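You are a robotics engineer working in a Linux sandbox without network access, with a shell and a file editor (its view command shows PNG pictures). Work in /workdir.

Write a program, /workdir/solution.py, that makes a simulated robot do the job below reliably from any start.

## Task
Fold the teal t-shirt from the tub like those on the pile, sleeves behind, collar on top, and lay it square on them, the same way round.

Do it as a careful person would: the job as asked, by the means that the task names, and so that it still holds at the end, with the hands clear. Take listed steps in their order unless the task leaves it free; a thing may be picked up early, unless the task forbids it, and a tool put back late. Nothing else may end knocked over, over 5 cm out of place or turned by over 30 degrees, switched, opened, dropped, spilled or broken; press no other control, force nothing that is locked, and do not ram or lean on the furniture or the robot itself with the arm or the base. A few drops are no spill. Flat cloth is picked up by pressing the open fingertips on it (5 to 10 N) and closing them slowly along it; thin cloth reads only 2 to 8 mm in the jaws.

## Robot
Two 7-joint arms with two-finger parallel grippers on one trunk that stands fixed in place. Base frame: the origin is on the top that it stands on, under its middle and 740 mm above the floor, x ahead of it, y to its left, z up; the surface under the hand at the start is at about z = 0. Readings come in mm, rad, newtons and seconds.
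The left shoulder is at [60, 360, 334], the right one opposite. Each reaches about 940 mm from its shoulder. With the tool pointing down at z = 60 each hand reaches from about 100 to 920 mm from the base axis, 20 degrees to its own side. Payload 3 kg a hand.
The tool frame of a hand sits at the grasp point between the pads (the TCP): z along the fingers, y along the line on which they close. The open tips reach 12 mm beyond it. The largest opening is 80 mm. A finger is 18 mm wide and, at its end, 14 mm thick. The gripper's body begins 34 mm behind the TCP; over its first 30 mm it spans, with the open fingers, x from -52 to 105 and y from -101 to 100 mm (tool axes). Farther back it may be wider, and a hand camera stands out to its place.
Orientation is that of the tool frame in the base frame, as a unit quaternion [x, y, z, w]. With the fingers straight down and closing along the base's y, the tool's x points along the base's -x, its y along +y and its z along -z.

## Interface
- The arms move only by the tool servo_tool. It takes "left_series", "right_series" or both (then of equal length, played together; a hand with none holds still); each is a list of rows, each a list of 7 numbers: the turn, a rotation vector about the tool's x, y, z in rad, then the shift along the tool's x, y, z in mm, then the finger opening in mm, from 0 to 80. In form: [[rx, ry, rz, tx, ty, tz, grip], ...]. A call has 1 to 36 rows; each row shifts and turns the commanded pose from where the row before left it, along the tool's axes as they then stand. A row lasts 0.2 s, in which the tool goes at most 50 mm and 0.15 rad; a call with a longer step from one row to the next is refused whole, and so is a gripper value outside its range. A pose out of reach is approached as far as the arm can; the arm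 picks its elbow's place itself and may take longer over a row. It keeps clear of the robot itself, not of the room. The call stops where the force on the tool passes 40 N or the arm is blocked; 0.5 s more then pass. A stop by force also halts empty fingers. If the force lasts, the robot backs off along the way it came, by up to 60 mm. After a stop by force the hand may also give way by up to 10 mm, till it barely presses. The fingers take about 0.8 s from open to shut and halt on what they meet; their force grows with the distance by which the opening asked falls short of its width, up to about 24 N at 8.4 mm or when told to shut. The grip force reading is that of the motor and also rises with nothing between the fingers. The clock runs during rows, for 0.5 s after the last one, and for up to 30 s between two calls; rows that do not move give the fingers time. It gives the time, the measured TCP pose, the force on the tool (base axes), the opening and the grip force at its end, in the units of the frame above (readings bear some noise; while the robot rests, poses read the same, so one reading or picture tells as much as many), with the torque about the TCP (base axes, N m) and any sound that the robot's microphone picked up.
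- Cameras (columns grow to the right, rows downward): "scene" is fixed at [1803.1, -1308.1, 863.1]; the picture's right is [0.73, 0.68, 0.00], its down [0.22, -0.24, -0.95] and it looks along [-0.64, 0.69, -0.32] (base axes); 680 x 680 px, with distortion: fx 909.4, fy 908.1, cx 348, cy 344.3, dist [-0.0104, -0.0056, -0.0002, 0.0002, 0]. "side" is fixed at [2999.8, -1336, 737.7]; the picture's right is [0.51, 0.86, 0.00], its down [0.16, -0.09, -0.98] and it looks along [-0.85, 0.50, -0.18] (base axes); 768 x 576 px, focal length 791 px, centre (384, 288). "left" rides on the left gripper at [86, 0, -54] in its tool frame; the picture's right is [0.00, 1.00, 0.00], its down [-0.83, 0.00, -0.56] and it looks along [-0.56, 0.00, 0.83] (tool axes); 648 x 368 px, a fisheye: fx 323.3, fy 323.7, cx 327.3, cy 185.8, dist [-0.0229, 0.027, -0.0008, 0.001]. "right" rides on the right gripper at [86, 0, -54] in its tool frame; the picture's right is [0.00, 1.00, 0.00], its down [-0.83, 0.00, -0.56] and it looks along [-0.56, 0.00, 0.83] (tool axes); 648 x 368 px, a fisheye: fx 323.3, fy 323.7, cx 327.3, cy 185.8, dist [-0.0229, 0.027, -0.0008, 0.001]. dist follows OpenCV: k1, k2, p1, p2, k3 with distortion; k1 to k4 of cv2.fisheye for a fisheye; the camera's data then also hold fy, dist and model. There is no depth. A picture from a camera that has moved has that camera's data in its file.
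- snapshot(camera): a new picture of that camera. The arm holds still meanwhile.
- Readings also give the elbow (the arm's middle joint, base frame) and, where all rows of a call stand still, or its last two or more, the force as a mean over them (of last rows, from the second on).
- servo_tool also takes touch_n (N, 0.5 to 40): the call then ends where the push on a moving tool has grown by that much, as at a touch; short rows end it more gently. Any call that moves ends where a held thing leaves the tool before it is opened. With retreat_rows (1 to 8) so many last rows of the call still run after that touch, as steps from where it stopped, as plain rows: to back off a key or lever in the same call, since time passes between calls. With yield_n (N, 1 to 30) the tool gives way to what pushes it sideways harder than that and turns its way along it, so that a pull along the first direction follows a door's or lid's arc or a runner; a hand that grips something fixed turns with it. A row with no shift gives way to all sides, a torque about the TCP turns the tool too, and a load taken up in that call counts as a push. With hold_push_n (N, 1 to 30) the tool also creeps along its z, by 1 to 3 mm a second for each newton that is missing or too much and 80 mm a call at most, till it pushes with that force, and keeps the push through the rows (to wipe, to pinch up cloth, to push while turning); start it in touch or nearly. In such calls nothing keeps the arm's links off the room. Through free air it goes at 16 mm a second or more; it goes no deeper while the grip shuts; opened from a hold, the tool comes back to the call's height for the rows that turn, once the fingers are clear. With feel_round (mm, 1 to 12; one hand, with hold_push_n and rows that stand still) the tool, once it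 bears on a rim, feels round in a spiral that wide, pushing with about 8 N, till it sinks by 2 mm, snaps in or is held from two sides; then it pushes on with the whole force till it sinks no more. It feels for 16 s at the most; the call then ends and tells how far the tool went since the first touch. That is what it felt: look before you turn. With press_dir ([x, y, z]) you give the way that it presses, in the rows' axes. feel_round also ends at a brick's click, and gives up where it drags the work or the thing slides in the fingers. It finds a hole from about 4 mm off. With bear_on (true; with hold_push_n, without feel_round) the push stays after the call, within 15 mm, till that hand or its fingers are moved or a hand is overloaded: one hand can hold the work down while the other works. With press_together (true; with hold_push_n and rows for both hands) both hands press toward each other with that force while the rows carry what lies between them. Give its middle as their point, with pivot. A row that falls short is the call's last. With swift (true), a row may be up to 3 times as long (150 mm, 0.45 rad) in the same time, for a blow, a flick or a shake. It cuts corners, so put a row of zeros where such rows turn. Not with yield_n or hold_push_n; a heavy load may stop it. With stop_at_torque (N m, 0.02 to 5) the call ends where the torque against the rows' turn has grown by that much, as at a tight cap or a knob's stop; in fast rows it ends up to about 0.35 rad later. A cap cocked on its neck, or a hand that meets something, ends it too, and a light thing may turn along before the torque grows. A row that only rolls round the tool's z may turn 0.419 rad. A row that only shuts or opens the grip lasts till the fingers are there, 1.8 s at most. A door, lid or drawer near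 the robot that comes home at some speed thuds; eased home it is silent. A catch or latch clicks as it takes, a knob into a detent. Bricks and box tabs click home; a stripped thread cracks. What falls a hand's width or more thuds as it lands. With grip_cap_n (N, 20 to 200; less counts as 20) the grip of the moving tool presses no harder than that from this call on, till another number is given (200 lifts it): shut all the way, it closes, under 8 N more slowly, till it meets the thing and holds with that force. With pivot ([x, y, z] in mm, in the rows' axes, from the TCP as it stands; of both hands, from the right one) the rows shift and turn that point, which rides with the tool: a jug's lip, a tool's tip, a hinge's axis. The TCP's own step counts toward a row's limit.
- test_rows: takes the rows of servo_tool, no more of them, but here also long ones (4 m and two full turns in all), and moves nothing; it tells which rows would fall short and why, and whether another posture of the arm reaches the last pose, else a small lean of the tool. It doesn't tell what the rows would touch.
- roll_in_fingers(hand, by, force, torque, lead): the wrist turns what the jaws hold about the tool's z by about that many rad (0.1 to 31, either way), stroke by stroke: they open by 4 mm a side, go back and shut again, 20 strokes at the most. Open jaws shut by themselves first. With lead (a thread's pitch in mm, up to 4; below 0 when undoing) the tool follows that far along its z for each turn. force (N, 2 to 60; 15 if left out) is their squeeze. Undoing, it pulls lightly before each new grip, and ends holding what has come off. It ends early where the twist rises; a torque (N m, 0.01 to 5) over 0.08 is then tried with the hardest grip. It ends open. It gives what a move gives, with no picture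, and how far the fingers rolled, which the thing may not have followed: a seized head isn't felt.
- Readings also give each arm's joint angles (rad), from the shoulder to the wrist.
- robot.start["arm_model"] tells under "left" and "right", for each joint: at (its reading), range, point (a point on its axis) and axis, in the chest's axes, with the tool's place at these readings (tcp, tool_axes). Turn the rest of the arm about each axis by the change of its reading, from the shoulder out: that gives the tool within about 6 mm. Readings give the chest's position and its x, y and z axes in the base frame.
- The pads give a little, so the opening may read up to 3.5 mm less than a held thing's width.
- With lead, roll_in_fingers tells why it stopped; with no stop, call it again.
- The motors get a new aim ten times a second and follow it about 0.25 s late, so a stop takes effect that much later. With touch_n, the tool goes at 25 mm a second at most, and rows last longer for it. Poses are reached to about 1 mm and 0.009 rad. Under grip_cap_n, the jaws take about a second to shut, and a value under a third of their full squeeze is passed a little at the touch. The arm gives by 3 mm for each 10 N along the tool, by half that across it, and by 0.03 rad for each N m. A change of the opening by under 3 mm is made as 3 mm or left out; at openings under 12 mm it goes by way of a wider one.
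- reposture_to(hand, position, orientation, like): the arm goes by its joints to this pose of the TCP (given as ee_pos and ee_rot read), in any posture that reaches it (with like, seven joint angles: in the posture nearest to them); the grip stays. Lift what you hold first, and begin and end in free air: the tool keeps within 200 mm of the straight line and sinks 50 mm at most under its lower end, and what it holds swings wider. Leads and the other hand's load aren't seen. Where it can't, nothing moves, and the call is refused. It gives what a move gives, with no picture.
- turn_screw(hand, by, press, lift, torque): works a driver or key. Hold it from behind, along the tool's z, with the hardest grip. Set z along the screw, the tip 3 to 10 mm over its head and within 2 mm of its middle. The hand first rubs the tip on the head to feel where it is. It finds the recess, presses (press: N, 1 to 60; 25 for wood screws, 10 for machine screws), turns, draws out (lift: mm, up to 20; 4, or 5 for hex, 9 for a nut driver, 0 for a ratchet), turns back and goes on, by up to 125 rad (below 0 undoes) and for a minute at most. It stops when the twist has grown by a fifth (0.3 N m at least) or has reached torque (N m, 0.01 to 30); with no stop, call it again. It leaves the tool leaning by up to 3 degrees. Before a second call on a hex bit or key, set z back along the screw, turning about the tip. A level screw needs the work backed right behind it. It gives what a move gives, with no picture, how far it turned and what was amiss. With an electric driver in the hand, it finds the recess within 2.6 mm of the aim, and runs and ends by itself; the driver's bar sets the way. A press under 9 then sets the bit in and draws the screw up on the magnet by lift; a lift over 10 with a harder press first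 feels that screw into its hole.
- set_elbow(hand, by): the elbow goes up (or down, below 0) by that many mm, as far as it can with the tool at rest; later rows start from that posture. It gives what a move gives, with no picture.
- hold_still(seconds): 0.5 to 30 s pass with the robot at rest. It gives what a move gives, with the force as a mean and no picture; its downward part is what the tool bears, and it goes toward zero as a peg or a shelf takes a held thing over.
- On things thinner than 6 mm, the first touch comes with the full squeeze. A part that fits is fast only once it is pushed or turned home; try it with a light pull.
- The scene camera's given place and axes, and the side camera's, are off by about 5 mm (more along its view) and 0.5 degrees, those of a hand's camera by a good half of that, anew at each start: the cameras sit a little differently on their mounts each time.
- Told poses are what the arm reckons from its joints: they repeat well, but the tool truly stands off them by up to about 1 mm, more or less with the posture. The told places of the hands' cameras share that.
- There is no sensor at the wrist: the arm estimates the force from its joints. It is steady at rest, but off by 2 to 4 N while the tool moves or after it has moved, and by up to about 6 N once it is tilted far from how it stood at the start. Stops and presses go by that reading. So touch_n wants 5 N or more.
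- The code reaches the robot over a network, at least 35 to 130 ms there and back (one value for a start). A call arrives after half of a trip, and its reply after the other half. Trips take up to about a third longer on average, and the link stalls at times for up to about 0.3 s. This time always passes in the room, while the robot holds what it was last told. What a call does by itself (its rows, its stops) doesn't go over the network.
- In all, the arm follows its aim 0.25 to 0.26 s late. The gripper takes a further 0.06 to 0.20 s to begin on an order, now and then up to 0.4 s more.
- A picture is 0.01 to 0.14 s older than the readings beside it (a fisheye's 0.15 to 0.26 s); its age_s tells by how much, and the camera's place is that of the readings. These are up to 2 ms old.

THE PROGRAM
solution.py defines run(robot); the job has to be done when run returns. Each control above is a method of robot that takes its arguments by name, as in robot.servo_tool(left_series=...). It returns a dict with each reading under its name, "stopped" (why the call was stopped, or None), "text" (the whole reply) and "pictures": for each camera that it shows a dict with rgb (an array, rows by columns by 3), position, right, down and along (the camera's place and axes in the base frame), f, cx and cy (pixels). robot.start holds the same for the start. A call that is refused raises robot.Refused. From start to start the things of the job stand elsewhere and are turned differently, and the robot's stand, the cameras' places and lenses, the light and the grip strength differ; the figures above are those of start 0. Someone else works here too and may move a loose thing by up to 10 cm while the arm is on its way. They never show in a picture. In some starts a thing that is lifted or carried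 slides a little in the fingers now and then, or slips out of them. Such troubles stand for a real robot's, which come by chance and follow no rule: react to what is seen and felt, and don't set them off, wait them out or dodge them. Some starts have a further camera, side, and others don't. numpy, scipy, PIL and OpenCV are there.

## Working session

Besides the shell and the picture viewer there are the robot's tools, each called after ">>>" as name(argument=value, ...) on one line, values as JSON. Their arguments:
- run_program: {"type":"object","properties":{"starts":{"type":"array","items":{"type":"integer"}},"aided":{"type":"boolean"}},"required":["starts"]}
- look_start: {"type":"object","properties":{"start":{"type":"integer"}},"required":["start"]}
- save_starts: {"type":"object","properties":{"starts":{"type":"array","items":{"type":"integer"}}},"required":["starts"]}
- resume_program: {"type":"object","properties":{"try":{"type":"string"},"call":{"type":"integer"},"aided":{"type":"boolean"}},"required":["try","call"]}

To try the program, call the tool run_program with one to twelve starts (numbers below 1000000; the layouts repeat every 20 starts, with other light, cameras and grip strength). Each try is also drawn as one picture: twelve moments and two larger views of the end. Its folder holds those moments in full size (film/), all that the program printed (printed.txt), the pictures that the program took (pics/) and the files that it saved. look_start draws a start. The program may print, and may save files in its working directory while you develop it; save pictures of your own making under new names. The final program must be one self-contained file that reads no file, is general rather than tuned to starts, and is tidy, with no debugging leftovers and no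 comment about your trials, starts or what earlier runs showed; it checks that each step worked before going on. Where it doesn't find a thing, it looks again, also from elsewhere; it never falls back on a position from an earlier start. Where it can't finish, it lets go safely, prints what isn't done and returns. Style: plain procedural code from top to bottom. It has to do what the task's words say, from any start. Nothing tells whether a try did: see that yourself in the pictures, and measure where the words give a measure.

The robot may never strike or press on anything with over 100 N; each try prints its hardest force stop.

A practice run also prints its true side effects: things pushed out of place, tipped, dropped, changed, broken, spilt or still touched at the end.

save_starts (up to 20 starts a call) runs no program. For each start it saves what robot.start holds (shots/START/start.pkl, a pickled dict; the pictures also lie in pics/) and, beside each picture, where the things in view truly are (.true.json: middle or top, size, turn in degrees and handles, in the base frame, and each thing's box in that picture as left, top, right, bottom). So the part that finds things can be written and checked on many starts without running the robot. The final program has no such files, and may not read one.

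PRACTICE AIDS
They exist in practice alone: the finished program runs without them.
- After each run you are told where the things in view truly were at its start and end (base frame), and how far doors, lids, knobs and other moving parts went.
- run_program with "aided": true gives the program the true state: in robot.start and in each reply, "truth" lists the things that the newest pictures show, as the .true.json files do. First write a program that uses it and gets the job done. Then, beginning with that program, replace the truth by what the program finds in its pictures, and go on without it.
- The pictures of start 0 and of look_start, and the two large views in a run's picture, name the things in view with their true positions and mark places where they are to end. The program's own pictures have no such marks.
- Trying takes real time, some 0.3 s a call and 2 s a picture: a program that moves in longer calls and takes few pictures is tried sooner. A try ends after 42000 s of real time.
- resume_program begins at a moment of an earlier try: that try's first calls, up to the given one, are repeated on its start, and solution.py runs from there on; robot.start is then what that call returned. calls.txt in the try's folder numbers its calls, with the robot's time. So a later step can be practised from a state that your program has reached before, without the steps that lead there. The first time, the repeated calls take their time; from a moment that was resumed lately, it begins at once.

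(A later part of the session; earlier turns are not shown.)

```bash
cd /workdir; for s in 3 23 43 63; do echo == $s; cut -c1-300 runs/028_start$s/log.txt | grep -v "truth\|snap\|^#t"; done
```

```text
== 3
    variant 1
    [403, -125] 92 l:18/20:14.0 | m55 ok yaw.3 l:18/20:14.0 yaw1 l:18/20:14.0 yaw3 ok dy.3 ok dy1 ok dx1 ok dx4 ok dz1 l:18/20:14.0 step ok s20 ok
    [436, -121] 87 l:20/20:8.0 | m55 l:20/20:8.0 yaw.3 l:20/20:8.0 yaw1 l:20/20:8.0 yaw3 ok dy.3 ok dy1 ok dx1 ok dx4 ok dz1 l:20/20:8.0 step ok s20 ok
    [450, -187] 89 l:19/20:8.0 | m55 ok yaw.3 l:19/20:8.0 yaw1 l:19/20:8.0 yaw3 ok dy.3 ok dy1 ok dx1 l:19/20:8.0 dx4 ok dz1 l:19/20:8.0 step ok s20 ok
    [422, -174] 96 l:18/20:14.0 | m55 ok yaw.3 l:18/20:14.0 yaw1 l:18/20:14.0 yaw3 ok dy.3 l:18/20:14.0 dy1 ok dx1 l:18/20:14.0 dx4 l:18/20:14.0 dz1 l:18/20:14.0 step l:22/24:14.0 s20 ok
    [430, -184] 99 l:18/20:26.0 | m55 ok yaw.3 l:18/20:26.0 yaw1 l:18/20:26.0 yaw3 ok dy.3 l:18/20:14.0 dy1 l:18/20:14.0 dx1 l:18/20:26.0 dx4 l:18/20:26.0 dz1 l:18/20:26.0 step l:22/24:14.0 s20 ok
    [404, -147] 90 l:18/20:14.0 | m55 ok yaw.3 l:18/20:14.0 yaw1 l:18/20:14.0 yaw3 ok dy.3 l:18/20:14.0 dy1 l:18/20:14.0 dx1 l:18/20:14.0 dx4 l:18/20:14.0 dz1 l:18/20:14.0 step l:22/24:14.0 s20 ok
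    [416, -118] 94 l:20/20:8.0 | m55 l:20/20:6.0 yaw.3 l:20/20:8.0 yaw1 l:20/20:8.0 yaw3 ok dy.3 l:20/20:8.0 dy1 ok dx1 l:20/20:8.0 dx4 l:20/20:8.0 dz1 ok step l:24/24:8.0 s20 ok
    [421, -192] 97 l:18/20:26.0 | m55 l:20/20:7.0 yaw.3 l:18/20:26.0 yaw1 l:18/20:26.0 yaw3 ok dy.3 l:18/20:26.0 dy1 l:18/20:14.0 dx1 l:18/20:26.0 dx4 l:18/20:26.0 dz1 l:18/20:26.0 step ok s20 ok
    [430, -199] 94 l:18/20:26.0 | m55 ok yaw.3 l:18/20:26.0 yaw1 l:18/20:26.0 yaw3 ok dy.3 l:18/20:14.0 dy1 l:18/20:14.0 dx1 l:18/20:26.0 dx4 l:18/20:14.0 dz1 l:18/20:26.0 step l:22/24:14.0 s20 ok
    [418, -162] 88 l:18/20:14.0 | m55 ok yaw.3 l:18/20:14.0 yaw1 l:18/20:14.0 yaw3 ok dy.3 l:18/20:14.0 dy1 ok dx1 l:18/20:14.0 dx4 l:18/20:14.0 dz1 l:18/20:14.0 step l:22/24:14.0 s20 ok
    [401, -174] 90 l:18/20:26.0 | m55 l:20/20:6.0 yaw.3 l:18/20:26.0 yaw1 l:18/20:26.0 yaw3 ok dy.3 l:18/20:14.0 dy1 l:18/20:14.0 dx1 l:18/20:26.0 dx4 l:18/20:26.0 dz1 l:18/20:26.0 step l:22/24:14.0 s20 ok
    [412, -137] 89 l:18/20:14.0 | m55 ok yaw.3 l:18/20:14.0 yaw1 l:18/20:14.0 yaw3 ok dy.3 ok dy1 ok dx1 ok dx4 ok dz1 l:18/20:14.0 step ok s20 ok
    [408, -174] 96 l:18/20:14.0 | m55 ok yaw.3 l:18/20:14.0 yaw1 l:18/20:26.0 yaw3 ok dy.3 l:18/20:14.0 dy1 l:18/20:14.0 dx1 l:18/20:14.0 dx4 l:18/20:14.0 dz1 l:18/20:26.0 step l:22/24:14.0 s20 ok
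    [446, -134] 90 l:20/20:8.0 | m55 ok yaw.3 l:20/20:8.0 yaw1 l:20/20:8.0 yaw3 ok dy.3 ok dy1 ok dx1 l:20/20:8.0 dx4 ok dz1 l:20/20:8.0 step ok s20 l:20/20:7.0
    [412, -180] 87 l:18/20:26.0 | m55 ok yaw.3 l:18/20:26.0 yaw1 l:18/20:26.0 yaw3 ok dy.3 ok dy1 l:18/20:14.0 dx1 ok dx4 l:18/20:14.0 dz1 l:18/20:26.0 step l:22/24:14.0 s20 ok
    [435, -169] 92 l:19/20:8.0 | m55 ok yaw.3 l:19/20:8.0 yaw1 l:19/20:8.0 yaw3 ok dy.3 ok dy1 ok dx1 ok dx4 ok dz1 l:19/20:8.0 step ok s20 ok
    [449, -163] 91 l:20/20:8.0 | m55 l:20/20:7.0 yaw.3 l:20/20:8.0 yaw1 l:20/20:8.0 yaw3 ok dy.3 l:20/20:8.0 dy1 ok dx1 l:20/20:8.0 dx4 l:20/20:8.0 dz1 ok step l:24/24:8.0 s20 ok
    [414, -178] 92 l:18/20:14.0 | m55 ok yaw.3 l:18/20:14.0 yaw1 l:18/20:14.0 yaw3 ok dy.3 l:18/20:14.0 dy1 l:18/20:14.0 dx1 l:18/20:14.0 dx4 l:18/20:14.0 dz1 l:18/20:14.0 step l:22/24:14.0 s20 ok
    [432, -122] 87 l:20/20:8.0 | m55 l:20/20:8.0 yaw.3 l:20/20:8.0 yaw1 l:20/20:8.0 yaw3 ok dy.3 l:20/20:8.0 dy1 ok dx1 l:20/20:8.0 dx4 ok dz1 l:20/20:8.0 step l:24/24:8.0 s20 ok
    [408, -104] 92 l:19/20:8.0 | m55 l:20/20:8.0 yaw.3 l:19/20:8.0 yaw1 ok yaw3 ok dy.3 ok dy1 l:20/20:8.0 dx1 l:19/20:8.0 dx4 ok dz1 l:19/20:8.0 step ok s20 ok
    [404, -181] 94 l:18/20:26.0 | m55 l:20/20:5.0 yaw.3 l:18/20:26.0 yaw1 l:18/20:26.0 yaw3 ok dy.3 l:18/20:14.0 dy1 l:18/20:14.0 dx1 l:18/20:26.0 dx4 l:18/20:14.0 dz1 l:18/20:26.0 step l:22/24:14.0 s20 ok
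    [405, -183] 85 l:19/21:26.0 | m55 ok yaw.3 l:19/21:26.0 yaw1 l:19/21:26.0 yaw3 ok dy.3 l:19/21:26.0 dy1 l:19/21:14.0 dx1 l:19/21:26.0 dx4 l:19/21:14.0 dz1 l:19/21:26.0 step ok s20 ok
    [432, -190] 95 l:18/20:14.0 | m55 ok yaw.3 l:18/20:14.0 yaw1 l:18/20:14.0 yaw3 ok dy.3 l:18/20:14.0 dy1 l:18/20:14.0 dx1 l:18/20:14.0 dx4 l:18/20:14.0 dz1 l:18/20:14.0 step l:22/24:14.0 s20 ok
    [424, -159] 90 l:18/20:14.0 | m55 ok yaw.3 l:18/20:14.0 yaw1 l:18/20:14.0 yaw3 ok dy.3 ok dy1 ok dx1 l:18/20:14.0 dx4 l:18/20:14.0 dz1 l:18/20:14.0 step ok s20 ok
    tested 90
== 23
    variant 0
    [470, -173] 83 l:21/21:8.0 | m55 l:21/21:4.0 yaw.3 l:21/21:8.0 yaw1 l:21/21:8.0 yaw3 ok dy.3 ok dy1 ok dx1 l:21/21:8.0 dx4 ok dz1 l:21/21:8.0 step ok s20 l:21/21:7.0
    [494, -197] 95 l:19/21:14.0 | m55 ok yaw.3 l:19/21:14.0 yaw1 l:19/21:26.0 yaw3 ok dy.3 l:19/21:14.0 dy1 l:19/21:14.0 dx1 l:19/21:14.0 dx4 l:19/21:14.0 dz1 l:19/21:26.0 step l:23/25:14.0 s20 ok
    [419, -114] 92 l:19/20:8.0 | m55 ok yaw.3 l:19/20:8.0 yaw1 l:19/20:8.0 yaw3 ok dy.3 l:19/20:8.0 dy1 ok dx1 l:19/20:8.0 dx4 l:20/20:8.0 dz1 ok step l:23/24:8.0 s20 ok
    [433, -158] 83 l:20/21:8.0 | m55 ok yaw.3 l:20/21:8.0 yaw1 l:20/21:8.0 yaw3 ok dy.3 l:20/21:8.0 dy1 ok dx1 l:20/21:8.0 dx4 ok dz1 l:20/21:8.0 step l:24/25:8.0 s20 ok
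    [468, -162] 100 l:18/20:14.0 | m55 ok yaw.3 l:18/20:14.0 yaw1 l:18/20:14.0 yaw3 ok dy.3 l:18/20:14.0 dy1 ok dx1 l:18/20:14.0 dx4 l:18/20:14.0 dz1 l:18/20:14.0 step l:22/24:14.0 s20 ok
    [498, -177] 93 l:20/20:8.0 | m55 l:20/20:7.0 yaw.3 l:20/20:8.0 yaw1 l:20/20:8.0 yaw3 ok dy.3 l:20/20:8.0 dy1 ok dx1 l:20/20:8.0 dx4 l:20/20:8.0 dz1 l:20/20:8.0 step l:24/24:8.0 s20 ok
    [437, -185] 90 l:18/20:26.0 | m55 ok yaw.3 l:18/20:26.0 yaw1 l:18/20:26.0 yaw3 ok dy.3 l:18/20:14.0 dy1 l:18/20:14.0 dx1 l:18/20:26.0 dx4 l:18/20:14.0 dz1 l:18/20:26.0 step l:22/24:14.0 s20 ok
    [464, -170] 94 l:18/20:14.0 | m55 ok yaw.3 l:18/20:14.0 yaw1 l:18/20:14.0 yaw3 ok dy.3 ok dy1 ok dx1 l:19/20:8.0 dx4 ok dz1 l:18/20:14.0 step ok s20 ok
    [422, -106] 89 l:20/20:8.0 | m55 l:20/20:8.0 yaw.3 l:20/20:8.0 yaw1 l:20/20:8.0 yaw3 ok dy.3 ok dy1 ok dx1 l:20/20:8.0 dx4 ok dz1 l:20/20:8.0 step ok s20 l:20/20:6.0
    [412, -137] 99 l:17/19:14.0 | m55 ok yaw.3 l:17/19:14.0 yaw1 l:17/19:14.0 yaw3 ok dy.3 l:17/19:14.0 dy1 ok dx1 l:17/19:14.0 dx4 l:17/19:14.0 dz1 l:17/19:14.0 step l:21/23:14.0 s20 ok
    [446, -127] 95 l:19/20:8.0 | m55 l:20/20:5.0 yaw.3 l:19/20:8.0 yaw1 l:19/20:8.0 yaw3 ok dy.3 l:20/20:8.0 dy1 ok dx1 l:19/20:8.0 dx4 l:20/20:8.0 dz1 l:19/20:8.0 step l:24/24:8.0 s20 ok
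    [503, -189] 95 l:18/20:14.0 | m55 ok yaw.3 l:18/20:14.0 yaw1 l:18/20:14.0 yaw3 ok dy.3 l:19/20:8.0 dy1 ok dx1 l:18/20:14.0 dx4 ok dz1 l:18/20:14.0 step ok s20 ok
    [416, -103] 98 l:19/19:8.0 | m55 l:19/19:7.0 yaw.3 l:19/19:8.0 yaw1 ok yaw3 ok dy.3 l:19/19:8.0 dy1 ok dx1 l:19/19:8.0 dx4 l:19/19:8.0 dz1 ok step l:23/23:8.0 s20 ok
    [459, -156] 99 l:18/20:14.0 | m55 ok yaw.3 l:18/20:14.0 yaw1 l:18/20:14.0 yaw3 ok dy.3 ok dy1 ok dx1 l:18/20:14.0 dx4 l:18/20:14.0 dz1 l:18/20:14.0 step ok s20 ok
    [404, -127] 93 l:18/20:14.0 | m55 ok yaw.3 l:18/20:14.0 yaw1 l:18/20:14.0 yaw3 ok dy.3 ok dy1 ok dx1 l:18/20:14.0 dx4 ok dz1 l:18/20:14.0 step ok s20 ok
    [403, -128] 82 l:20/21:8.0 | m55 ok yaw.3 l:20/21:8.0 yaw1 l:20/21:8.0 yaw3 ok dy.3 ok dy1 ok dx1 ok dx4 ok dz1 l:20/21:8.0 step ok s20 ok
    [438, -157] 99 l:18/20:14.0 | m55 ok yaw.3 l:18/20:14.0 yaw1 l:18/20:14.0 yaw3 ok dy.3 l:18/20:14.0 dy1 l:18/20:14.0 dx1 l:18/20:14.0 dx4 l:18/20:14.0 dz1 l:18/20:14.0 step l:22/24:14.0 s20 ok
    [472, -173] 95 l:18/20:14.0 | m55 ok yaw.3 l:18/20:14.0 yaw1 l:18/20:14.0 yaw3 ok dy.3 l:18/20:14.0 dy1 ok dx1 l:18/20:14.0 dx4 ok dz1 l:18/20:14.0 step l:23/24:8.0 s20 ok
    [504, -187] 98 l:18/20:14.0 | m55 ok yaw.3 l:18/20:14.0 yaw1 l:18/20:14.0 yaw3 ok dy.3 l:18/20:14.0 dy1 l:18/20:14.0 dx1 l:18/20:14.0 dx4 l:18/20:14.0 dz1 l:18/20:14.0 step l:22/24:14.0 s20 ok
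    [407, -162] 90 l:18/20:26.0 | m55 ok yaw.3 l:18/20:26.0 yaw1 l:18/20:26.0 yaw3 ok dy.3 l:18/20:14.0 dy1 l:18/20:14.0 dx1 l:18/20:26.0 dx4 l:18/20:14.0 dz1 l:18/20:26.0 step l:22/24:14.0 s20 ok
    [434, -173] 98 l:18/20:26.0 | m55 ok yaw.3 l:18/20:26.0 yaw1 l:18/20:26.0 yaw3 ok dy.3 l:18/20:26.0 dy1 l:18/20:14.0 dx1 l:18/20:26.0 dx4 l:18/20:26.0 dz1 l:18/20:26.0 step ok s20 ok
    [464, -181] 91 l:18/20:14.0 | m55 ok yaw.3 l:18/20:14.0 yaw1 l:18/20:14.0 yaw3 ok dy.3 ok dy1 ok dx1 l:18/20:14.0 dx4 ok dz1 l:18/20:14.0 step ok s20 ok
    [463, -199] 96 l:18/20:26.0 | m55 ok yaw.3 l:18/20:26.0 yaw1 l:18/20:26.0 yaw3 ok dy.3 l:18/20:26.0 dy1 l:18/20:26.0 dx1 l:18/20:26.0 dx4 l:18/20:26.0 dz1 l:18/20:26.0 step ok s20 ok
    [421, -133] 86 l:20/21:8.0 | m55 ok yaw.3 l:20/21:8.0 yaw1 l:20/21:8.0 yaw3 ok dy.3 ok dy1 l:21/21:8.0 dx1 ok dx4 l:21/21:8.0 dz1 l:20/21:8.0 step ok s20 ok
    [408, -150] 95 l:18/20:14.0 | m55 ok yaw.3 l:18/20:14.0 yaw1 l:18/20:14.0 yaw3 ok dy.3 l:18/20:14.0 dy1 l:18/20:14.0 dx1 l:18/20:14.0 dx4 l:18/20:14.0 dz1 l:18/20:14.0 step l:22/24:14.0 s20 ok
    [496, -153] 98 l:20/20:8.0 | m55 l:20/20:6.0 yaw.3 l:20/20:8.0 yaw1 l:20/20:8.0 yaw3 ok dy.3 ok dy1 ok dx1 l:20/20:8.0 dx4 ok dz1 l:20/20:8.0 step ok s20 ok
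    [420, -104] 96 l:18/19:8.0 | m55 ok yaw.3 l:18/19:8.0 yaw1 l:18/19:8.0 yaw3 ok dy.3 l:19/19:8.0 dy1 ok dx1 l:19/19:8.0 dx4 l:19/19:8.0 dz1 l:18/19:8.0 step l:23/23:8.0 s20 ok
    [453, -119] 93 l:20/20:8.0 | m55 ok yaw.3 l:20/20:8.0 yaw1 ok yaw3 ok dy.3 ok dy1 ok dx1 l:20/20:8.0 dx4 ok dz1 ok step ok s20 l:20/20:5.0
    [440, -158] 92 l:18/20:14.0 | m55 ok yaw.3 l:18/20:14.0 yaw1 l:18/20:14.0 yaw3 ok dy.3 ok dy1 ok dx1 l:19/20:8.0 dx4 ok dz1 l:18/20:14.0 step ok s20 ok
    tested 90
== 43
    variant 3
    [413, -2] 91 l:18,19/21:9.0 | m55 l:19,20/21:5.0 yaw.3 l:18,19/21:9.0 yaw1 l:18,19/21:9.0 yaw3 l:18,19/22:3.0 dy.3 l:18,19/21:9.0 dy1 l:18,19/21:8.0 dx1 l:18,19/21:9.0 dx4 l:18,19/21:9.0 dz1 l:18/20:32.0 step l:21,22/24:9.0 s20 l:19/21:23.0
    [447, 47] 95 l:19,20/21:22.0 | m55 l:20/21:8.0 yaw.3 l:19,20/21:22.0 yaw1 l:19,20/21:22.0 yaw3 l:19/28:18.0 dy.3 l:19,20/21:22.0 dy1 l:19,20/21:20.0 dx1 l:19,20/21:22.0 dx4 l:19,20/21:22.0 dz1 ok step l:22,23/24:22.0 s20 l:19,20/21:17.0
    [477, -27] 82 l:19/21:14.0 | m55 l:21/21:8.0 yaw.3 l:19/21:14.0 yaw1 l:19/21:14.0 yaw3 l:20/21:8.0 dy.3 l:19,20/21:25.0 dy1 l:19,20/21:25.0 dx1 l:19,20/21:25.0 dx4 l:19,20/21:22.0 dz1 l:19/21:14.0 step l:23/25:14.0 s20 l:20,21/22:20.0
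    [507, -25] 88 l:18,19/20:20.0 | m55 l:20/20:8.0 yaw.3 l:18,19/20:20.0 yaw1 l:18,19/20:20.0 yaw3 l:20/21:8.0 dy.3 l:18,19/20:18.0 dy1 l:18,19/20:18.0 dx1 l:18,19/20:18.0 dx4 l:18/20:15.0 dz1 l:18,19/20:20.0 step l:22,23/24:19.0 s20 l:19,20/21:17.0
    [498, 46] 90 l:19/21:12.0 | m55 l:20/21:8.0 yaw.3 l:19/21:12.0 yaw1 l:19/21:12.0 yaw3 l:19/21:9.0 dy.3 l:19,20/21:11.0 dy1 l:19,20/21:11.0 dx1 l:19,20/21:11.0 dx4 l:19,20/21:9.0 dz1 ok step l:22/24:12.0 s20 l:19,20/21:11.0
    [493, -2] 91 l:19/21:23.0 | m55 l:20/21:8.0 yaw.3 l:19/21:23.0 yaw1 l:19/21:23.0 yaw3 l:19/22:19.0 dy.3 l:19/21:22.0 dy1 l:19/21:22.0 dx1 l:19/21:23.0 dx4 l:19/21:22.0 dz1 l:18/20:15.0 step l:22/24:22.0 s20 l:19/21:17.0
    [416, 75] 87 l:20/21:8.0 | m55 l:19,20/21:3.0 yaw.3 l:20/21:8.0 yaw1 l:20/21:8.0 yaw3 l:20/21:8.0 dy.3 l:20/21:8.0 dy1 ok dx1 ok dx4 ok dz1 ok step l:23/24:8.0 s20 l:19,20/21:19.0
    [496, -31] 92 l:20/20:8.0 | m55 l:20/20:8.0 yaw.3 l:20/20:8.0 yaw1 l:20/20:8.0 yaw3 l:20/20:8.0 dy.3 l:20/20:8.0 dy1 l:20/20:8.0 dx1 l:20/20:8.0 dx4 l:20/20:14.0 dz1 ok step l:24/24:8.0 s20 l:19,20/20:4.0
    [469, 52] 99 l:18/27:18.0 | m55 ok yaw.3 l:18/27:18.0 yaw1 l:18/27:18.0 yaw3 l:18,19/20:15.0 dy.3 l:18/27:18.0 dy1 l:18/27:18.0 dx1 l:18/27:18.0 dx4 l:18/27:18.0 dz1 l:17,18/25:11.0 step l:21/30:18.0 s20 l:18/27:15.0
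    [433, 23] 97 l:17,18,19/20:6.0 | m55 l:18,19/20:3.0 yaw.3 l:17,18,19/20:6.0 yaw1 l:17,18,19/20:6.0 yaw3 l:18,19/20:20.0 dy.3 l:17,18,19/20:6.0 dy1 l:17,18,19/20:5.0 dx1 l:17,18,19/20:6.0 dx4 l:17,18,19/20:6.0 dz1 l:17,18/19:25.0 step l:20,21,22/23:6.0 s20 l:18,19/20:18.0
    [475, -8] 93 l:18,19/21:6.0 | m55 l:19,20/21:3.0 yaw.3 l:18,19/21:6.0 yaw1 l:18,19/21:6.0 yaw3 l:19/21:20.0 dy.3 l:18,19/21:6.0 dy1 l:18,19/21:5.0 dx1 l:18,19/21:6.0 dx4 l:18,19/21:5.0 dz1 l:18/20:25.0 step l:21,22/24:6.0 s20 l:19/21:19.0
    [474, 67] 91 l:19,20/28:8.0 | m55 ok yaw.3 l:19,20/28:8.0 yaw1 l:19/21:8.0 yaw3 l:19/21:6.0 dy.3 l:19,20/28:8.0 dy1 l:19/21:8.0 dx1 l:19,20/28:8.0 dx4 l:19/28:6.0 dz1 r:21/26:2.0 step l:22,23/31:8.0 s20 l:19/28:11.0
    [414, 20] 92 l:18,19,20/21:8.0 | m55 l:19,20/21:5.0 yaw.3 l:18,19,20/21:8.0 yaw1 l:18,19,20/21:8.0 yaw3 l:18,19,20/21:3.0 dy.3 l:18,19,20/21:8.0 dy1 l:18,19,20/21:8.0 dx1 l:18,19,20/21:8.0 dx4 l:18,19,20/21:8.0 dz1 l:18/20:14.0 step l:21,22,23/24:8.0 s20 l:19,20/21:22.0
    [485, -2] 82 l:20/22:25.0 | m55 l:20/22:3.0 yaw.3 l:20/22:25.0 yaw1 l:20/22:25.0 yaw3 l:20/23:22.0 dy.3 l:20/22:25.0 dy1 l:20/22:25.0 dx1 l:20/22:25.0 dx4 l:20/22:25.0 dz1 ok step l:23/25:25.0 s20 l:20/22:19.0
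    [443, -5] 98 l:17,18/20:8.0 | m55 l:18,19/20:3.0 yaw.3 l:17,18/20:8.0 yaw1 l:17,18/20:8.0 yaw3 l:18/21:20.0 dy.3 l:17,18/20:8.0 dy1 l:17,18/20:6.0 dx1 l:17,18/20:8.0 dx4 l:17,18/20:8.0 dz1 l:17/19:32.0 step l:20,21/23:8.0 s20 l:18/20:20.0
    [443, -13] 88 l:18,19/21:9.0 | m55 l:19,20/21:5.0 yaw.3 l:18,19/21:9.0 yaw1 l:18,19/21:9.0 yaw3 l:18,19/21:3.0 dy.3 l:18,19/21:9.0 dy1 l:18,19/21:8.0 dx1 l:18,19/21:9.0 dx4 l:18,19/21:9.0 dz1 l:18/20:14.0 step l:21,22/24:9.0 s20 l:19/21:22.0
    [501, 41] 95 l:19,20/21:14.0 | m55 l:20/21:8.0 yaw.3 l:19,20/21:14.0 yaw1 l:19,20/21:14.0 yaw3 l:19,20/21:9.0 dy.3 l:19,20/21:14.0 dy1 l:19,20/21:14.0 dx1 l:19,20/21:14.0 dx4 l:19,20/21:11.0 dz1 l:19/20:8.0 step l:22,23/24:14.0 s20 l:19,20/21:11.0
    [453, -14] 87 l:18,19/21:9.0 | m55 l:19,20/21:5.0 yaw.3 l:18,19/21:9.0 yaw1 l:18,19/21:9.0 yaw3 l:18,19/21:3.0 dy.3 l:18,19/21:9.0 dy1 l:18,19/21:8.0 dx1 l:18,19/21:9.0 dx4 l:18,19/21:8.0 dz1 l:18/20:14.0 step l:21,22/24:9.0 s20 l:19/21:22.0
    [463, -21] 93 l:18,19/21:8.0 | m55 l:19,20/21:5.0 yaw.3 l:18,19/21:8.0 yaw1 l:18,19/21:8.0 yaw3 l:19/21:20.0 dy.3 l:18,19/21:8.0 dy1 l:18,19/21:6.0 dx1 l:18,19/21:8.0 dx4 l:18,19/21:8.0 dz1 l:18/20:28.0 step l:21,22/24:8.0 s20 l:19/21:20.0
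    [419, 28] 89 l:18,19,20/21:5.0 | m55 l:19,20/21:5.0 yaw.3 l:18,19,20/21:5.0 yaw1 l:18,19,20/21:5.0 yaw3 l:19,20/21:22.0 dy.3 l:18,19,20/21:5.0 dy1 l:18,19,20/21:5.0 dx1 l:18,19,20/21:5.0 dx4 l:18,19,20/21:3.0 dz1 l:18/20:17.0 step l:21,22,23/24:5.0 s20 l:19,20/21:19.0
    [473, -17] 86 l:19,20/22:6.0 | m55 l:20,21/22:5.0 yaw.3 l:19,20/22:6.0 yaw1 l:19,20/22:6.0 yaw3 l:20/22:22.0 dy.3 l:19,20/22:6.0 dy1 l:19,20/22:5.0 dx1 l:19,20/22:6.0 dx4 l:19,20/22:3.0 dz1 l:19/21:14.0 step l:22,23/25:6.0 s20 l:20/22:20.0
    [431, -15] 86 l:19,20/22:11.0 | m55 l:20,21/22:5.0 yaw.3 l:19,20/22:11.0 yaw1 l:19,20/22:11.0 yaw3 l:19,20/22:5.0 dy.3 l:19,20/22:9.0 dy1 l:19,20/22:9.0 dx1 l:19,20/22:11.0 dx4 l:19,20/22:9.0 dz1 l:19,20/21:29.0 step l:22,23/25:9.0 s20 l:20/22:23.0
    [446, 67] 98 l:18,19/20:17.0 | m55 l:19/20:8.0 yaw.3 l:18,19/20:17.0 yaw1 l:18,19/20:17.0 yaw3 l:19/20:8.0 dy.3 l:18/20:17.0 dy1 l:18,19/20:15.0 dx1 l:18/20:17.0 dx4 l:18,19/20:15.0 dz1 l:17,18/19:5.0 step l:21/23:17.0 s20 l:18,19/20:14.0
    [474, 1] 87 l:19/21:25.0 | m55 l:19/21:3.0 yaw.3 l:19/21:25.0 yaw1 l:19/22:25.0 yaw3 l:19/22:20.0 dy.3 l:19/21:23.0 dy1 l:19/21:23.0 dx1 l:19/21:23.0 dx4 l:19/21:23.0 dz1 l:18/20:15.0 step l:22/24:23.0 s20 l:19/21:19.0
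    [477, -23] 89 l:18,19/21:8.0 | m55 l:20/20:8.0 yaw.3 l:18,19/21:8.0 yaw1 l:18/20:14.0 yaw3 l:18,19/21:3.0 dy.3 l:18,19/21:8.0 dy1 l:18,19/21:6.0 dx1 l:18,19/21:8.0 dx4 l:18,19/21:6.0 dz1 l:18/20:14.0 step l:21,22/24:8.0 s20 l:19/21:20.0
    [484, 24] 96 l:18,19/20:22.0 | m55 l:19/20:8.0 yaw.3 l:18,19/20:22.0 yaw1 l:18,19/20:22.0 yaw3 l:18,19/20:17.0 dy.3 l:18,19/20:20.0 dy1 l:18,19/20:20.0 dx1 l:18,19/20:22.0 dx4 l:18,19/20:22.0 dz1 ok step l:21,22/23:20.0 s20 l:18,19/20:15.0
    [496, 41] 99 l:18,19/20:18.0 | m55 l:19/20:8.0 yaw.3 l:18,19/20:18.0 yaw1 l:18,19/20:18.0 yaw3 l:18/27:15.0 dy.3 l:18,19/20:18.0 dy1 l:18,19/20:17.0 dx1 l:18,19/20:18.0 dx4 l:18,19/20:18.0 dz1 l:17,18/19:11.0 step l:21,22/23:18.0 s20 l:18,19/20:14.0
    [400, -15] 96 l:17,18/20:17.0 | m55 l:18,19/20:3.0 yaw.3 l:17,18/20:17.0 yaw1 l:17,18/20:17.0 yaw3 l:17,18/20:5.0 dy.3 l:17,18/20:17.0 dy1 l:17,18/20:15.0 dx1 l:17,18/20:17.0 dx4 l:17,18/20:17.0 dz1 l:17/19:37.0 step l:20,21/23:17.0 s20 l:18/20:23.0
    [475, 40] 94 l:19,20/21:20.0 | m55 l:20/21:8.0 yaw.3 l:19,20/21:20.0 yaw1 l:19,20/21:20.0 yaw3 l:19,20/21:15.0 dy.3 l:19,20/21:18.0 dy1 l:19,20/21:18.0 dx1 l:19,20/21:18.0 dx4 l:19,20/21:17.0 dz1 l:18,19/20:8.0 step l:22,23/24:18.0 s20 l:19,20/21:15.0
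    [496, 71] 92 l:19/21:3.0 | m55 ok yaw.3 l:19/21:3.0 yaw1 l:19/21:3.0 yaw3 ok dy.3 l:19/21:3.0 dy1 ok dx1 l:19/21:3.0 dx4 ok dz1 ok step l:22/24:3.0 s20 l:19/21:6.0
    [462, 67] 88 l:19/21:6.0 | m55 l:20/21:8.0 yaw.3 l:19/21:6.0 yaw1 l:19/28:6.0 yaw3 l:19/28:5.0 dy.3 l:19/21:6.0 dy1 l:19/21:5.0 dx1 l:19/21:6.0 dx4 l:19/21:3.0 dz1 ok step l:22/24:6.0 s20 l:19/21:12.0
    [474, 54] 96 l:18/27:15.0 | m55 ok yaw.3 l:18/27:15.0 yaw1 l:18/27:15.0 yaw3 l:18/27:11.0 dy.3 l:18/27:15.0 dy1 l:18/27:14.0 dx1 l:18/27:15.0 dx4 l:18/27:11.0 dz1 l:17,18/25:3.0 step l:21/30:15.0 s20 l:18/27:15.0
    [453, -93] 92 l:20/20:8.0 | m55 l:20/20:8.0 yaw.3 l:20/20:8.0 yaw1 l:20/20:8.0 yaw3 ok dy.3 ok dy1 ok dx1 ok dx4 ok dz1 l:20/20:8.0 step ok s20 ok
    [494, 60] 94 l:19,20/28:11.0 | m55 ok yaw.3 l:19,20/28:11.0 yaw1 l:19,20/28:11.0 yaw3 l:19/21:8.0 dy.3 l:19,20/28:9.0 dy1 l:19,20/28:9.0 dx1 l:19,20/28:9.0 dx4 l:19/28:8.0 dz1 r:21/26:2.0 step l:22,23/31:9.0 s20 l:19/28:9.0
    [443, -11] 95 l:18,19/21:8.0 | m55 l:19,20/21:5.0 yaw.3 l:18,19/21:8.0 yaw1 l:18,19/21:8.0 yaw3 l:19/21:20.0 dy.3 l:18,19/21:8.0 dy1 l:18,19/21:6.0 dx1 l:18,19/21:8.0 dx4 l:18,19/21:8.0 dz1 l:18/20:32.0 step l:21,22/24:8.0 s20 l:19/21:22.0
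    [498, 0] 87 l:19/21:23.0 | m55 ok yaw.3 l:19/21:23.0 yaw1 l:19/22:23.0 yaw3 l:19/22:20.0 dy.3 l:19/21:23.0 dy1 l:19/21:22.0 dx1 l:19/21:23.0 dx4 l:19/21:22.0 dz1 ok step l:22/24:23.0 s20 l:19/21:17.0
    [442, 65] 85 l:21/22:8.0 | m55 l:20,21/22:3.0 yaw.3 l:21/22:8.0 yaw1 l:21/22:8.0 yaw3 l:21/29:2.0 dy.3 l:21/22:8.0 dy1 ok dx1 ok dx4 ok dz1 ok step l:24/25:8.0 s20 ok
    [454, 65] 95 l:19,20/21:13.0 | m55 l:20/21:8.0 yaw.3 l:19,20/21:13.0 yaw1 l:19,20/21:13.0 yaw3 l:19,20/21:11.0 dy.3 l:19,20/21:12.0 dy1 l:19,20/21:12.0 dx1 l:19,20/21:12.0 dx4 l:19/21:12.0 dz1 ok step l:22,23/24:12.0 s20 l:19,20/21:14.0
    [448, 41] 87 l:19,20/21:22.0 | m55 l:19,20/21:3.0 yaw.3 l:19,20/21:22.0 yaw1 l:19,20/21:22.0 yaw3 l:19,20/21:19.0 dy.3 l:19,20/21:22.0 dy1 l:19,20/21:20.0 dx1 l:19,20/21:20.0 dx4 l:19,20/21:18.0 dz1 l:18/20:9.0 step l:22,23/24:22.0 s20 l:19,20/21:19.0
    [418, 54] 98 r:22/27:3.0 | m55 ok yaw.3 r:22/27:3.0 yaw1 r:22/27:3.0 yaw3 l:18,19/20:19.0 dy.3 r:22/27:3.0 dy1 r:22/27:3.0 dx1 r:22/27:3.0 dx4 l:18/27:6.0 dz1 r:20/25:2.0 step r:25/30:3.0 s20 l:18/27:3.0
    [470, 67] 88 l:19/21:5.0 | m55 l:20/21:8.0 yaw.3 l:19/21:5.0 yaw1 l:19/28:5.0 yaw3 l:19/28:3.0 dy.3 l:19/21:5.0 dy1 l:19/21:3.0 dx1 l:19/21:5.0 dx4 ok dz1 ok step l:22/24:5.0 s20 l:19/21:11.0
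    [472, 44] 95 l:19,20/21:20.0 | m55 l:20/21:8.0 yaw.3 l:19,20/21:18.0 yaw1 l:19,20/21:18.0 yaw3 l:19,20/21:15.0 dy.3 l:19,20/21:18.0 dy1 l:19,20/21:18.0 dx1 l:19,20/21:18.0 dx4 l:19,20/21:17.0 dz1 l:18,19/20:9.0 step l:22,23/24:18.0 s20 l:19,20/21:15.0
    [456, -16] 90 l:18,19/21:8.0 | m55 l:19,20/21:5.0 yaw.3 l:18,19/21:8.0 yaw1 l:18,19/21:8.0 yaw3 l:18,19/21:3.0 dy.3 l:18,19/21:8.0 dy1 l:18,19/21:8.0 dx1 l:18,19/21:8.0 dx4 l:18,19/21:8.0 dz1 l:18/20:14.0 step l:21,22/24:8.0 s20 l:19/21:22.0
    [426, -33] 86 l:21/21:8.0 | m55 l:21/21:8.0 yaw.3 l:21/21:8.0 yaw1 ok yaw3 ok dy.3 l:20/21:12.0 dy1 l:20/21:11.0 dx1 ok dx4 ok dz1 l:21/21:8.0 step ok s20 ok
    [466, 21] 97 l:18,19/20:20.0 | m55 l:19/20:8.0 yaw.3 l:18,19/20:20.0 yaw1 l:18,19/20:20.0 yaw3 l:18,19/20:19.0 dy.3 l:18,19/20:22.0 dy1 l:18,19/20:20.0 dx1 l:18,19/20:22.0 dx4 l:18,19/20:22.0 dz1 l:17,18/19:18.0 step l:21,22/23:22.0 s20 l:18,19/20:17.0
    tested 90
== 63
    variant 2
    [429, -170] 97 l:18/20:14.0 | m55 ok yaw.3 l:18/20:14.0 yaw1 l:18/20:26.0 yaw3 ok dy.3 l:18/20:14.0 dy1 l:18/20:14.0 dx1 l:18/20:14.0 dx4 l:18/20:14.0 dz1 l:18/20:26.0 step l:22/24:14.0 s20 l:20/20:10.0
    [410, -140] 95 l:18/20:14.0 | m55 ok yaw.3 l:18/20:14.0 yaw1 l:18/20:14.0 yaw3 ok dy.3 ok dy1 ok dx1 ok dx4 ok dz1 l:18/20:14.0 step ok s20 ok
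    [421, -194] 87 l:18/20:26.0 | m55 ok yaw.3 l:18/20:26.0 yaw1 l:18/20:26.0 yaw3 ok dy.3 l:18/20:26.0 dy1 l:18/20:14.0 dx1 l:18/20:26.0 dx4 l:18/20:14.0 dz1 l:18/20:26.0 step ok s20 l:20/20:9.0
    [443, -181] 88 l:18/20:14.0 | m55 ok yaw.3 l:18/20:14.0 yaw1 l:18/20:14.0 yaw3 ok dy.3 l:18/20:14.0 dy1 ok dx1 l:18/20:14.0 dx4 l:18/20:14.0 dz1 l:18/20:14.0 step l:22/24:14.0 s20 l:20/20:8.0
    [435, -108] 90 l:20/20:8.0 | m55 ok yaw.3 l:20/20:8.0 yaw1 l:20/20:8.0 yaw3 ok dy.3 ok dy1 ok dx1 l:20/20:8.0 dx4 ok dz1 l:20/20:8.0 step ok s20 ok
    [457, -141] 98 l:18/19:8.0 | m55 l:19/19:7.0 yaw.3 l:18/19:8.0 yaw1 l:18/19:8.0 yaw3 ok dy.3 l:19/19:8.0 dy1 l:19/19:8.0 dx1 l:18/19:8.0 dx4 l:18/19:8.0 dz1 l:18/19:8.0 step ok s20 ok
    [491, -150] 94 l:20/20:8.0 | m55 l:20/20:4.0 yaw.3 l:20/20:8.0 yaw1 l:20/20:8.0 yaw3 ok dy.3 ok dy1 ok dx1 ok dx4 ok dz1 l:20/20:8.0 step ok s20 ok
    [450, -110] 97 l:19/19:8.0 | m55 l:19/19:4.0 yaw.3 l:19/19:8.0 yaw1 l:19/19:8.0 yaw3 ok dy.3 ok dy1 ok dx1 l:19/19:8.0 dx4 ok dz1 l:19/19:8.0 step ok s20 ok
    [419, -182] 93 l:18/20:26.0 | m55 ok yaw.3 l:18/20:26.0 yaw1 l:18/20:26.0 yaw3 ok dy.3 l:18/20:26.0 dy1 l:18/20:14.0 dx1 l:18/20:26.0 dx4 l:18/20:26.0 dz1 l:18/20:26.0 step l:22/24:14.0 s20 l:20/20:10.0
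    [411, -155] 91 l:18/20:14.0 | m55 ok yaw.3 l:18/20:14.0 yaw1 l:18/20:14.0 yaw3 ok dy.3 l:18/20:14.0 dy1 ok dx1 l:18/20:14.0 dx4 l:18/20:14.0 dz1 l:18/20:14.0 step l:22/24:14.0 s20 l:20/20:10.0
    [468, -150] 99 l:18/19:8.0 | m55 l:19/19:7.0 yaw.3 l:18/19:8.0 yaw1 ok yaw3 ok dy.3 l:19/19:8.0 dy1 l:19/19:8.0 dx1 l:19/19:8.0 dx4 l:18/19:8.0 dz1 ok step l:23/23:8.0 s20 ok
    [401, -170] 82 l:19/21:14.0 | m55 ok yaw.3 l:19/21:14.0 yaw1 ok yaw3 ok dy.3 l:19/21:14.0 dy1 l:19/21:14.0 dx1 l:19/21:14.0 dx4 l:19/21:14.0 dz1 l:19/21:14.0 step l:23/25:14.0 s20 l:21/21:10.0
    [405, -161] 89 l:18/20:14.0 | m55 ok yaw.3 l:18/20:14.0 yaw1 l:18/20:14.0 yaw3 ok dy.3 l:18/20:14.0 dy1 l:18/20:14.0 dx1 l:18/20:14.0 dx4 l:18/20:14.0 dz1 l:18/20:26.0 step l:22/24:14.0 s20 l:20/20:8.0
    [458, -199] 85 l:19/21:14.0 | m55 ok yaw.3 l:19/21:14.0 yaw1 l:19/21:14.0 yaw3 ok dy.3 l:19/21:14.0 dy1 l:19/21:14.0 dx1 l:19/21:14.0 dx4 l:19/21:14.0 dz1 l:19/21:14.0 step l:23/25:14.0 s20 ok
    [423, -156] 87 l:18/20:14.0 | m55 ok yaw.3 l:18/20:14.0 yaw1 l:18/20:14.0 yaw3 ok dy.3 l:18/20:14.0 dy1 l:18/20:14.0 dx1 l:18/20:14.0 dx4 l:18/20:14.0 dz1 l:18/20:14.0 step l:22/24:14.0 s20 ok
    [420, -154] 94 l:18/20:14.0 | m55 ok yaw.3 l:18/20:14.0 yaw1 l:18/20:14.0 yaw3 ok dy.3 ok dy1 ok dx1 l:18/20:14.0 dx4 l:18/20:14.0 dz1 l:18/20:14.0 step ok s20 ok
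    [406, -102] 93 l:19/20:8.0 | m55 ok yaw.3 ok yaw1 ok yaw3 ok dy.3 l:19/20:8.0 dy1 l:19/20:8.0 dx1 l:19/20:8.0 dx4 l:19/20:8.0 dz1 ok step l:23/24:8.0 s20 ok
    [409, -175] 93 l:18/20:26.0 | m55 ok yaw.3 l:18/20:26.0 yaw1 l:18/20:26.0 yaw3 ok dy.3 l:18/20:14.0 dy1 l:18/20:14.0 dx1 l:18/20:14.0 dx4 l:18/20:14.0 dz1 l:18/20:26.0 step l:22/24:14.0 s20 ok
    [423, -174] 90 l:18/20:14.0 | m55 ok yaw.3 l:18/20:14.0 yaw1 l:18/20:14.0 yaw3 ok dy.3 l:18/20:14.0 dy1 l:18/20:14.0 dx1 l:18/20:14.0 dx4 l:18/20:14.0 dz1 l:18/20:14.0 step l:22/24:14.0 s20 l:20/20:10.0
    [490, -188] 99 l:18/20:14.0 | m55 ok yaw.3 l:18/20:14.0 yaw1 l:18/20:14.0 yaw3 ok dy.3 l:18/20:14.0 dy1 ok dx1 l:18/20:14.0 dx4 l:18/20:14.0 dz1 l:18/20:14.0 step ok s20 ok
    [417, -161] 92 l:18/20:14.0 | m55 ok yaw.3 l:18/20:14.0 yaw1 l:18/20:14.0 yaw3 ok dy.3 l:18/20:14.0 dy1 ok dx1 l:18/20:14.0 dx4 l:18/20:14.0 dz1 l:18/20:14.0 step l:22/24:14.0 s20 l:20/20:10.0
    [505, -185] 91 l:20/20:8.0 | m55 l:20/20:5.0 yaw.3 l:20/20:8.0 yaw1 l:20/20:8.0 yaw3 ok dy.3 ok dy1 ok dx1 l:20/20:8.0 dx4 ok dz1 l:20/20:8.0 step ok s20 ok
    [431, -151] 98 l:17/19:14.0 | m55 ok yaw.3 l:17/19:14.0 yaw1 l:17/19:14.0 yaw3 ok dy.3 ok dy1 ok dx1 l:17/19:14.0 dx4 l:17/19:14.0 dz1 l:17/19:14.0 step ok s20 ok
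    [427, -153] 88 l:18/20:14.0 | m55 ok yaw.3 l:18/20:14.0 yaw1 l:18/20:14.0 yaw3 ok dy.3 l:18/20:14.0 dy1 ok dx1 l:18/20:14.0 dx4 ok dz1 l:18/20:14.0 step l:22/24:14.0 s20 ok
    [421, -153] 85 l:19/21:14.0 | m55 ok yaw.3 l:19/21:14.0 yaw1 l:19/21:14.0 yaw3 ok dy.3 l:19/21:14.0 dy1 ok dx1 l:19/21:14.0 dx4 ok dz1 l:19/21:14.0 step l:23/25:14.0 s20 ok
    [481, -173] 82 l:21/21:8.0 | m55 l:21/21:4.0 yaw.3 l:21/21:8.0 yaw1 l:21/21:8.0 yaw3 ok dy.3 l:21/21:8.0 dy1 ok dx1 l:21/21:8.0 dx4 ok dz1 l:21/21:8.0 step l:25/25:8.0 s20 ok
    [417, -157] 93 l:18/20:14.0 | m55 ok yaw.3 l:18/20:14.0 yaw1 l:18/20:14.0 yaw3 ok dy.3 l:18/20:14.0 dy1 ok dx1 l:18/20:14.0 dx4 l:18/20:14.0 dz1 l:18/20:14.0 step l:22/24:14.0 s20 l:20/20:9.0
    [425, -193] 85 l:19/21:26.0 | m55 ok yaw.3 l:19/21:26.0 yaw1 l:19/21:26.0 yaw3 ok dy.3 l:19/21:26.0 dy1 l:19/21:14.0 dx1 l:19/21:26.0 dx4 l:19/21:26.0 dz1 l:19/21:26.0 step ok s20 l:21/21:10.0
    [439, -191] 85 l:19/21:26.0 | m55 ok yaw.3 l:19/21:26.0 yaw1 l:19/21:26.0 yaw3 ok dy.3 l:19/21:14.0 dy1 l:19/21:14.0 dx1 l:19/21:14.0 dx4 l:19/21:14.0 dz1 l:19/21:26.0 step l:23/25:14.0 s20 l:21/21:13.0
    [405, -138] 91 l:18/20:14.0 | m55 ok yaw.3 l:18/20:14.0 yaw1 l:18/20:14.0 yaw3 ok dy.3 l:18/20:14.0 dy1 ok dx1 l:18/20:14.0 dx4 l:18/20:14.0 dz1 l:18/20:14.0 step l:22/24:14.0 s20 l:20/20:10.0
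    [427, -147] 90 l:18/20:14.0 | m55 ok yaw.3 l:18/20:14.0 yaw1 l:18/20:14.0 yaw3 ok dy.3 ok dy1 ok dx1 l:18/20:14.0 dx4 ok dz1 l:18/20:14.0 step ok s20 ok
    [471, -178] 99 l:18/20:14.0 | m55 ok yaw.3 l:18/20:14.0 yaw1 l:18/20:14.0 yaw3 ok dy.3 l:18/20:14.0 dy1 ok dx1 l:18/20:14.0 dx4 l:18/20:14.0 dz1 l:18/20:14.0 step ok s20 ok
    [418, -182] 88 l:18/20:26.0 | m55 ok yaw.3 l:18/20:26.0 yaw1 l:18/20:26.0 yaw3 ok dy.3 l:18/20:14.0 dy1 l:18/20:14.0 dx1 l:18/20:26.0 dx4 l:18/20:26.0 dz1 l:18/20:26.0 step l:22/24:14.0 s20 l:20/20:10.0
    [446, -173] 95 l:18/20:14.0 | m55 ok yaw.3 l:18/20:14.0 yaw1 l:18/20:14.0 yaw3 ok dy.3 l:18/20:14.0 dy1 ok dx1 l:18/20:14.0 dx4 l:18/20:14.0 dz1 l:18/20:14.0 step l:22/24:14.0 s20 ok
    [406, -171] 88 l:18/20:14.0 | m55 ok yaw.3 l:18/20:14.0 yaw1 l:18/20:14.0 yaw3 ok dy.3 l:18/20:14.0 dy1 l:18/20:14.0 dx1 l:18/20:14.0 dx4 l:18/20:14.0 dz1 l:18/20:26.0 step l:22/24:14.0 s20 ok
    [420, -126] 85 l:20/21:8.0 | m55 ok yaw.3 l:20/21:8.0 yaw1 l:20/21:8.0 yaw3 ok dy.3 l:20/21:8.0 dy1 l:20/21:8.0 dx1 l:20/21:8.0 dx4 l:20/21:8.0 dz1 l:20/21:8.0 step l:24/25:8.0 s20 ok
    [433, -194] 96 l:18/20:26.0 | m55 ok yaw.3 l:18/20:26.0 yaw1 l:18/20:26.0 yaw3 ok dy.3 l:18/20:26.0 dy1 l:18/20:26.0 dx1 l:18/20:26.0 dx4 l:18/20:26.0 dz1 l:18/20:26.0 step ok s20 l:20/20:11.0
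    tested 90
```

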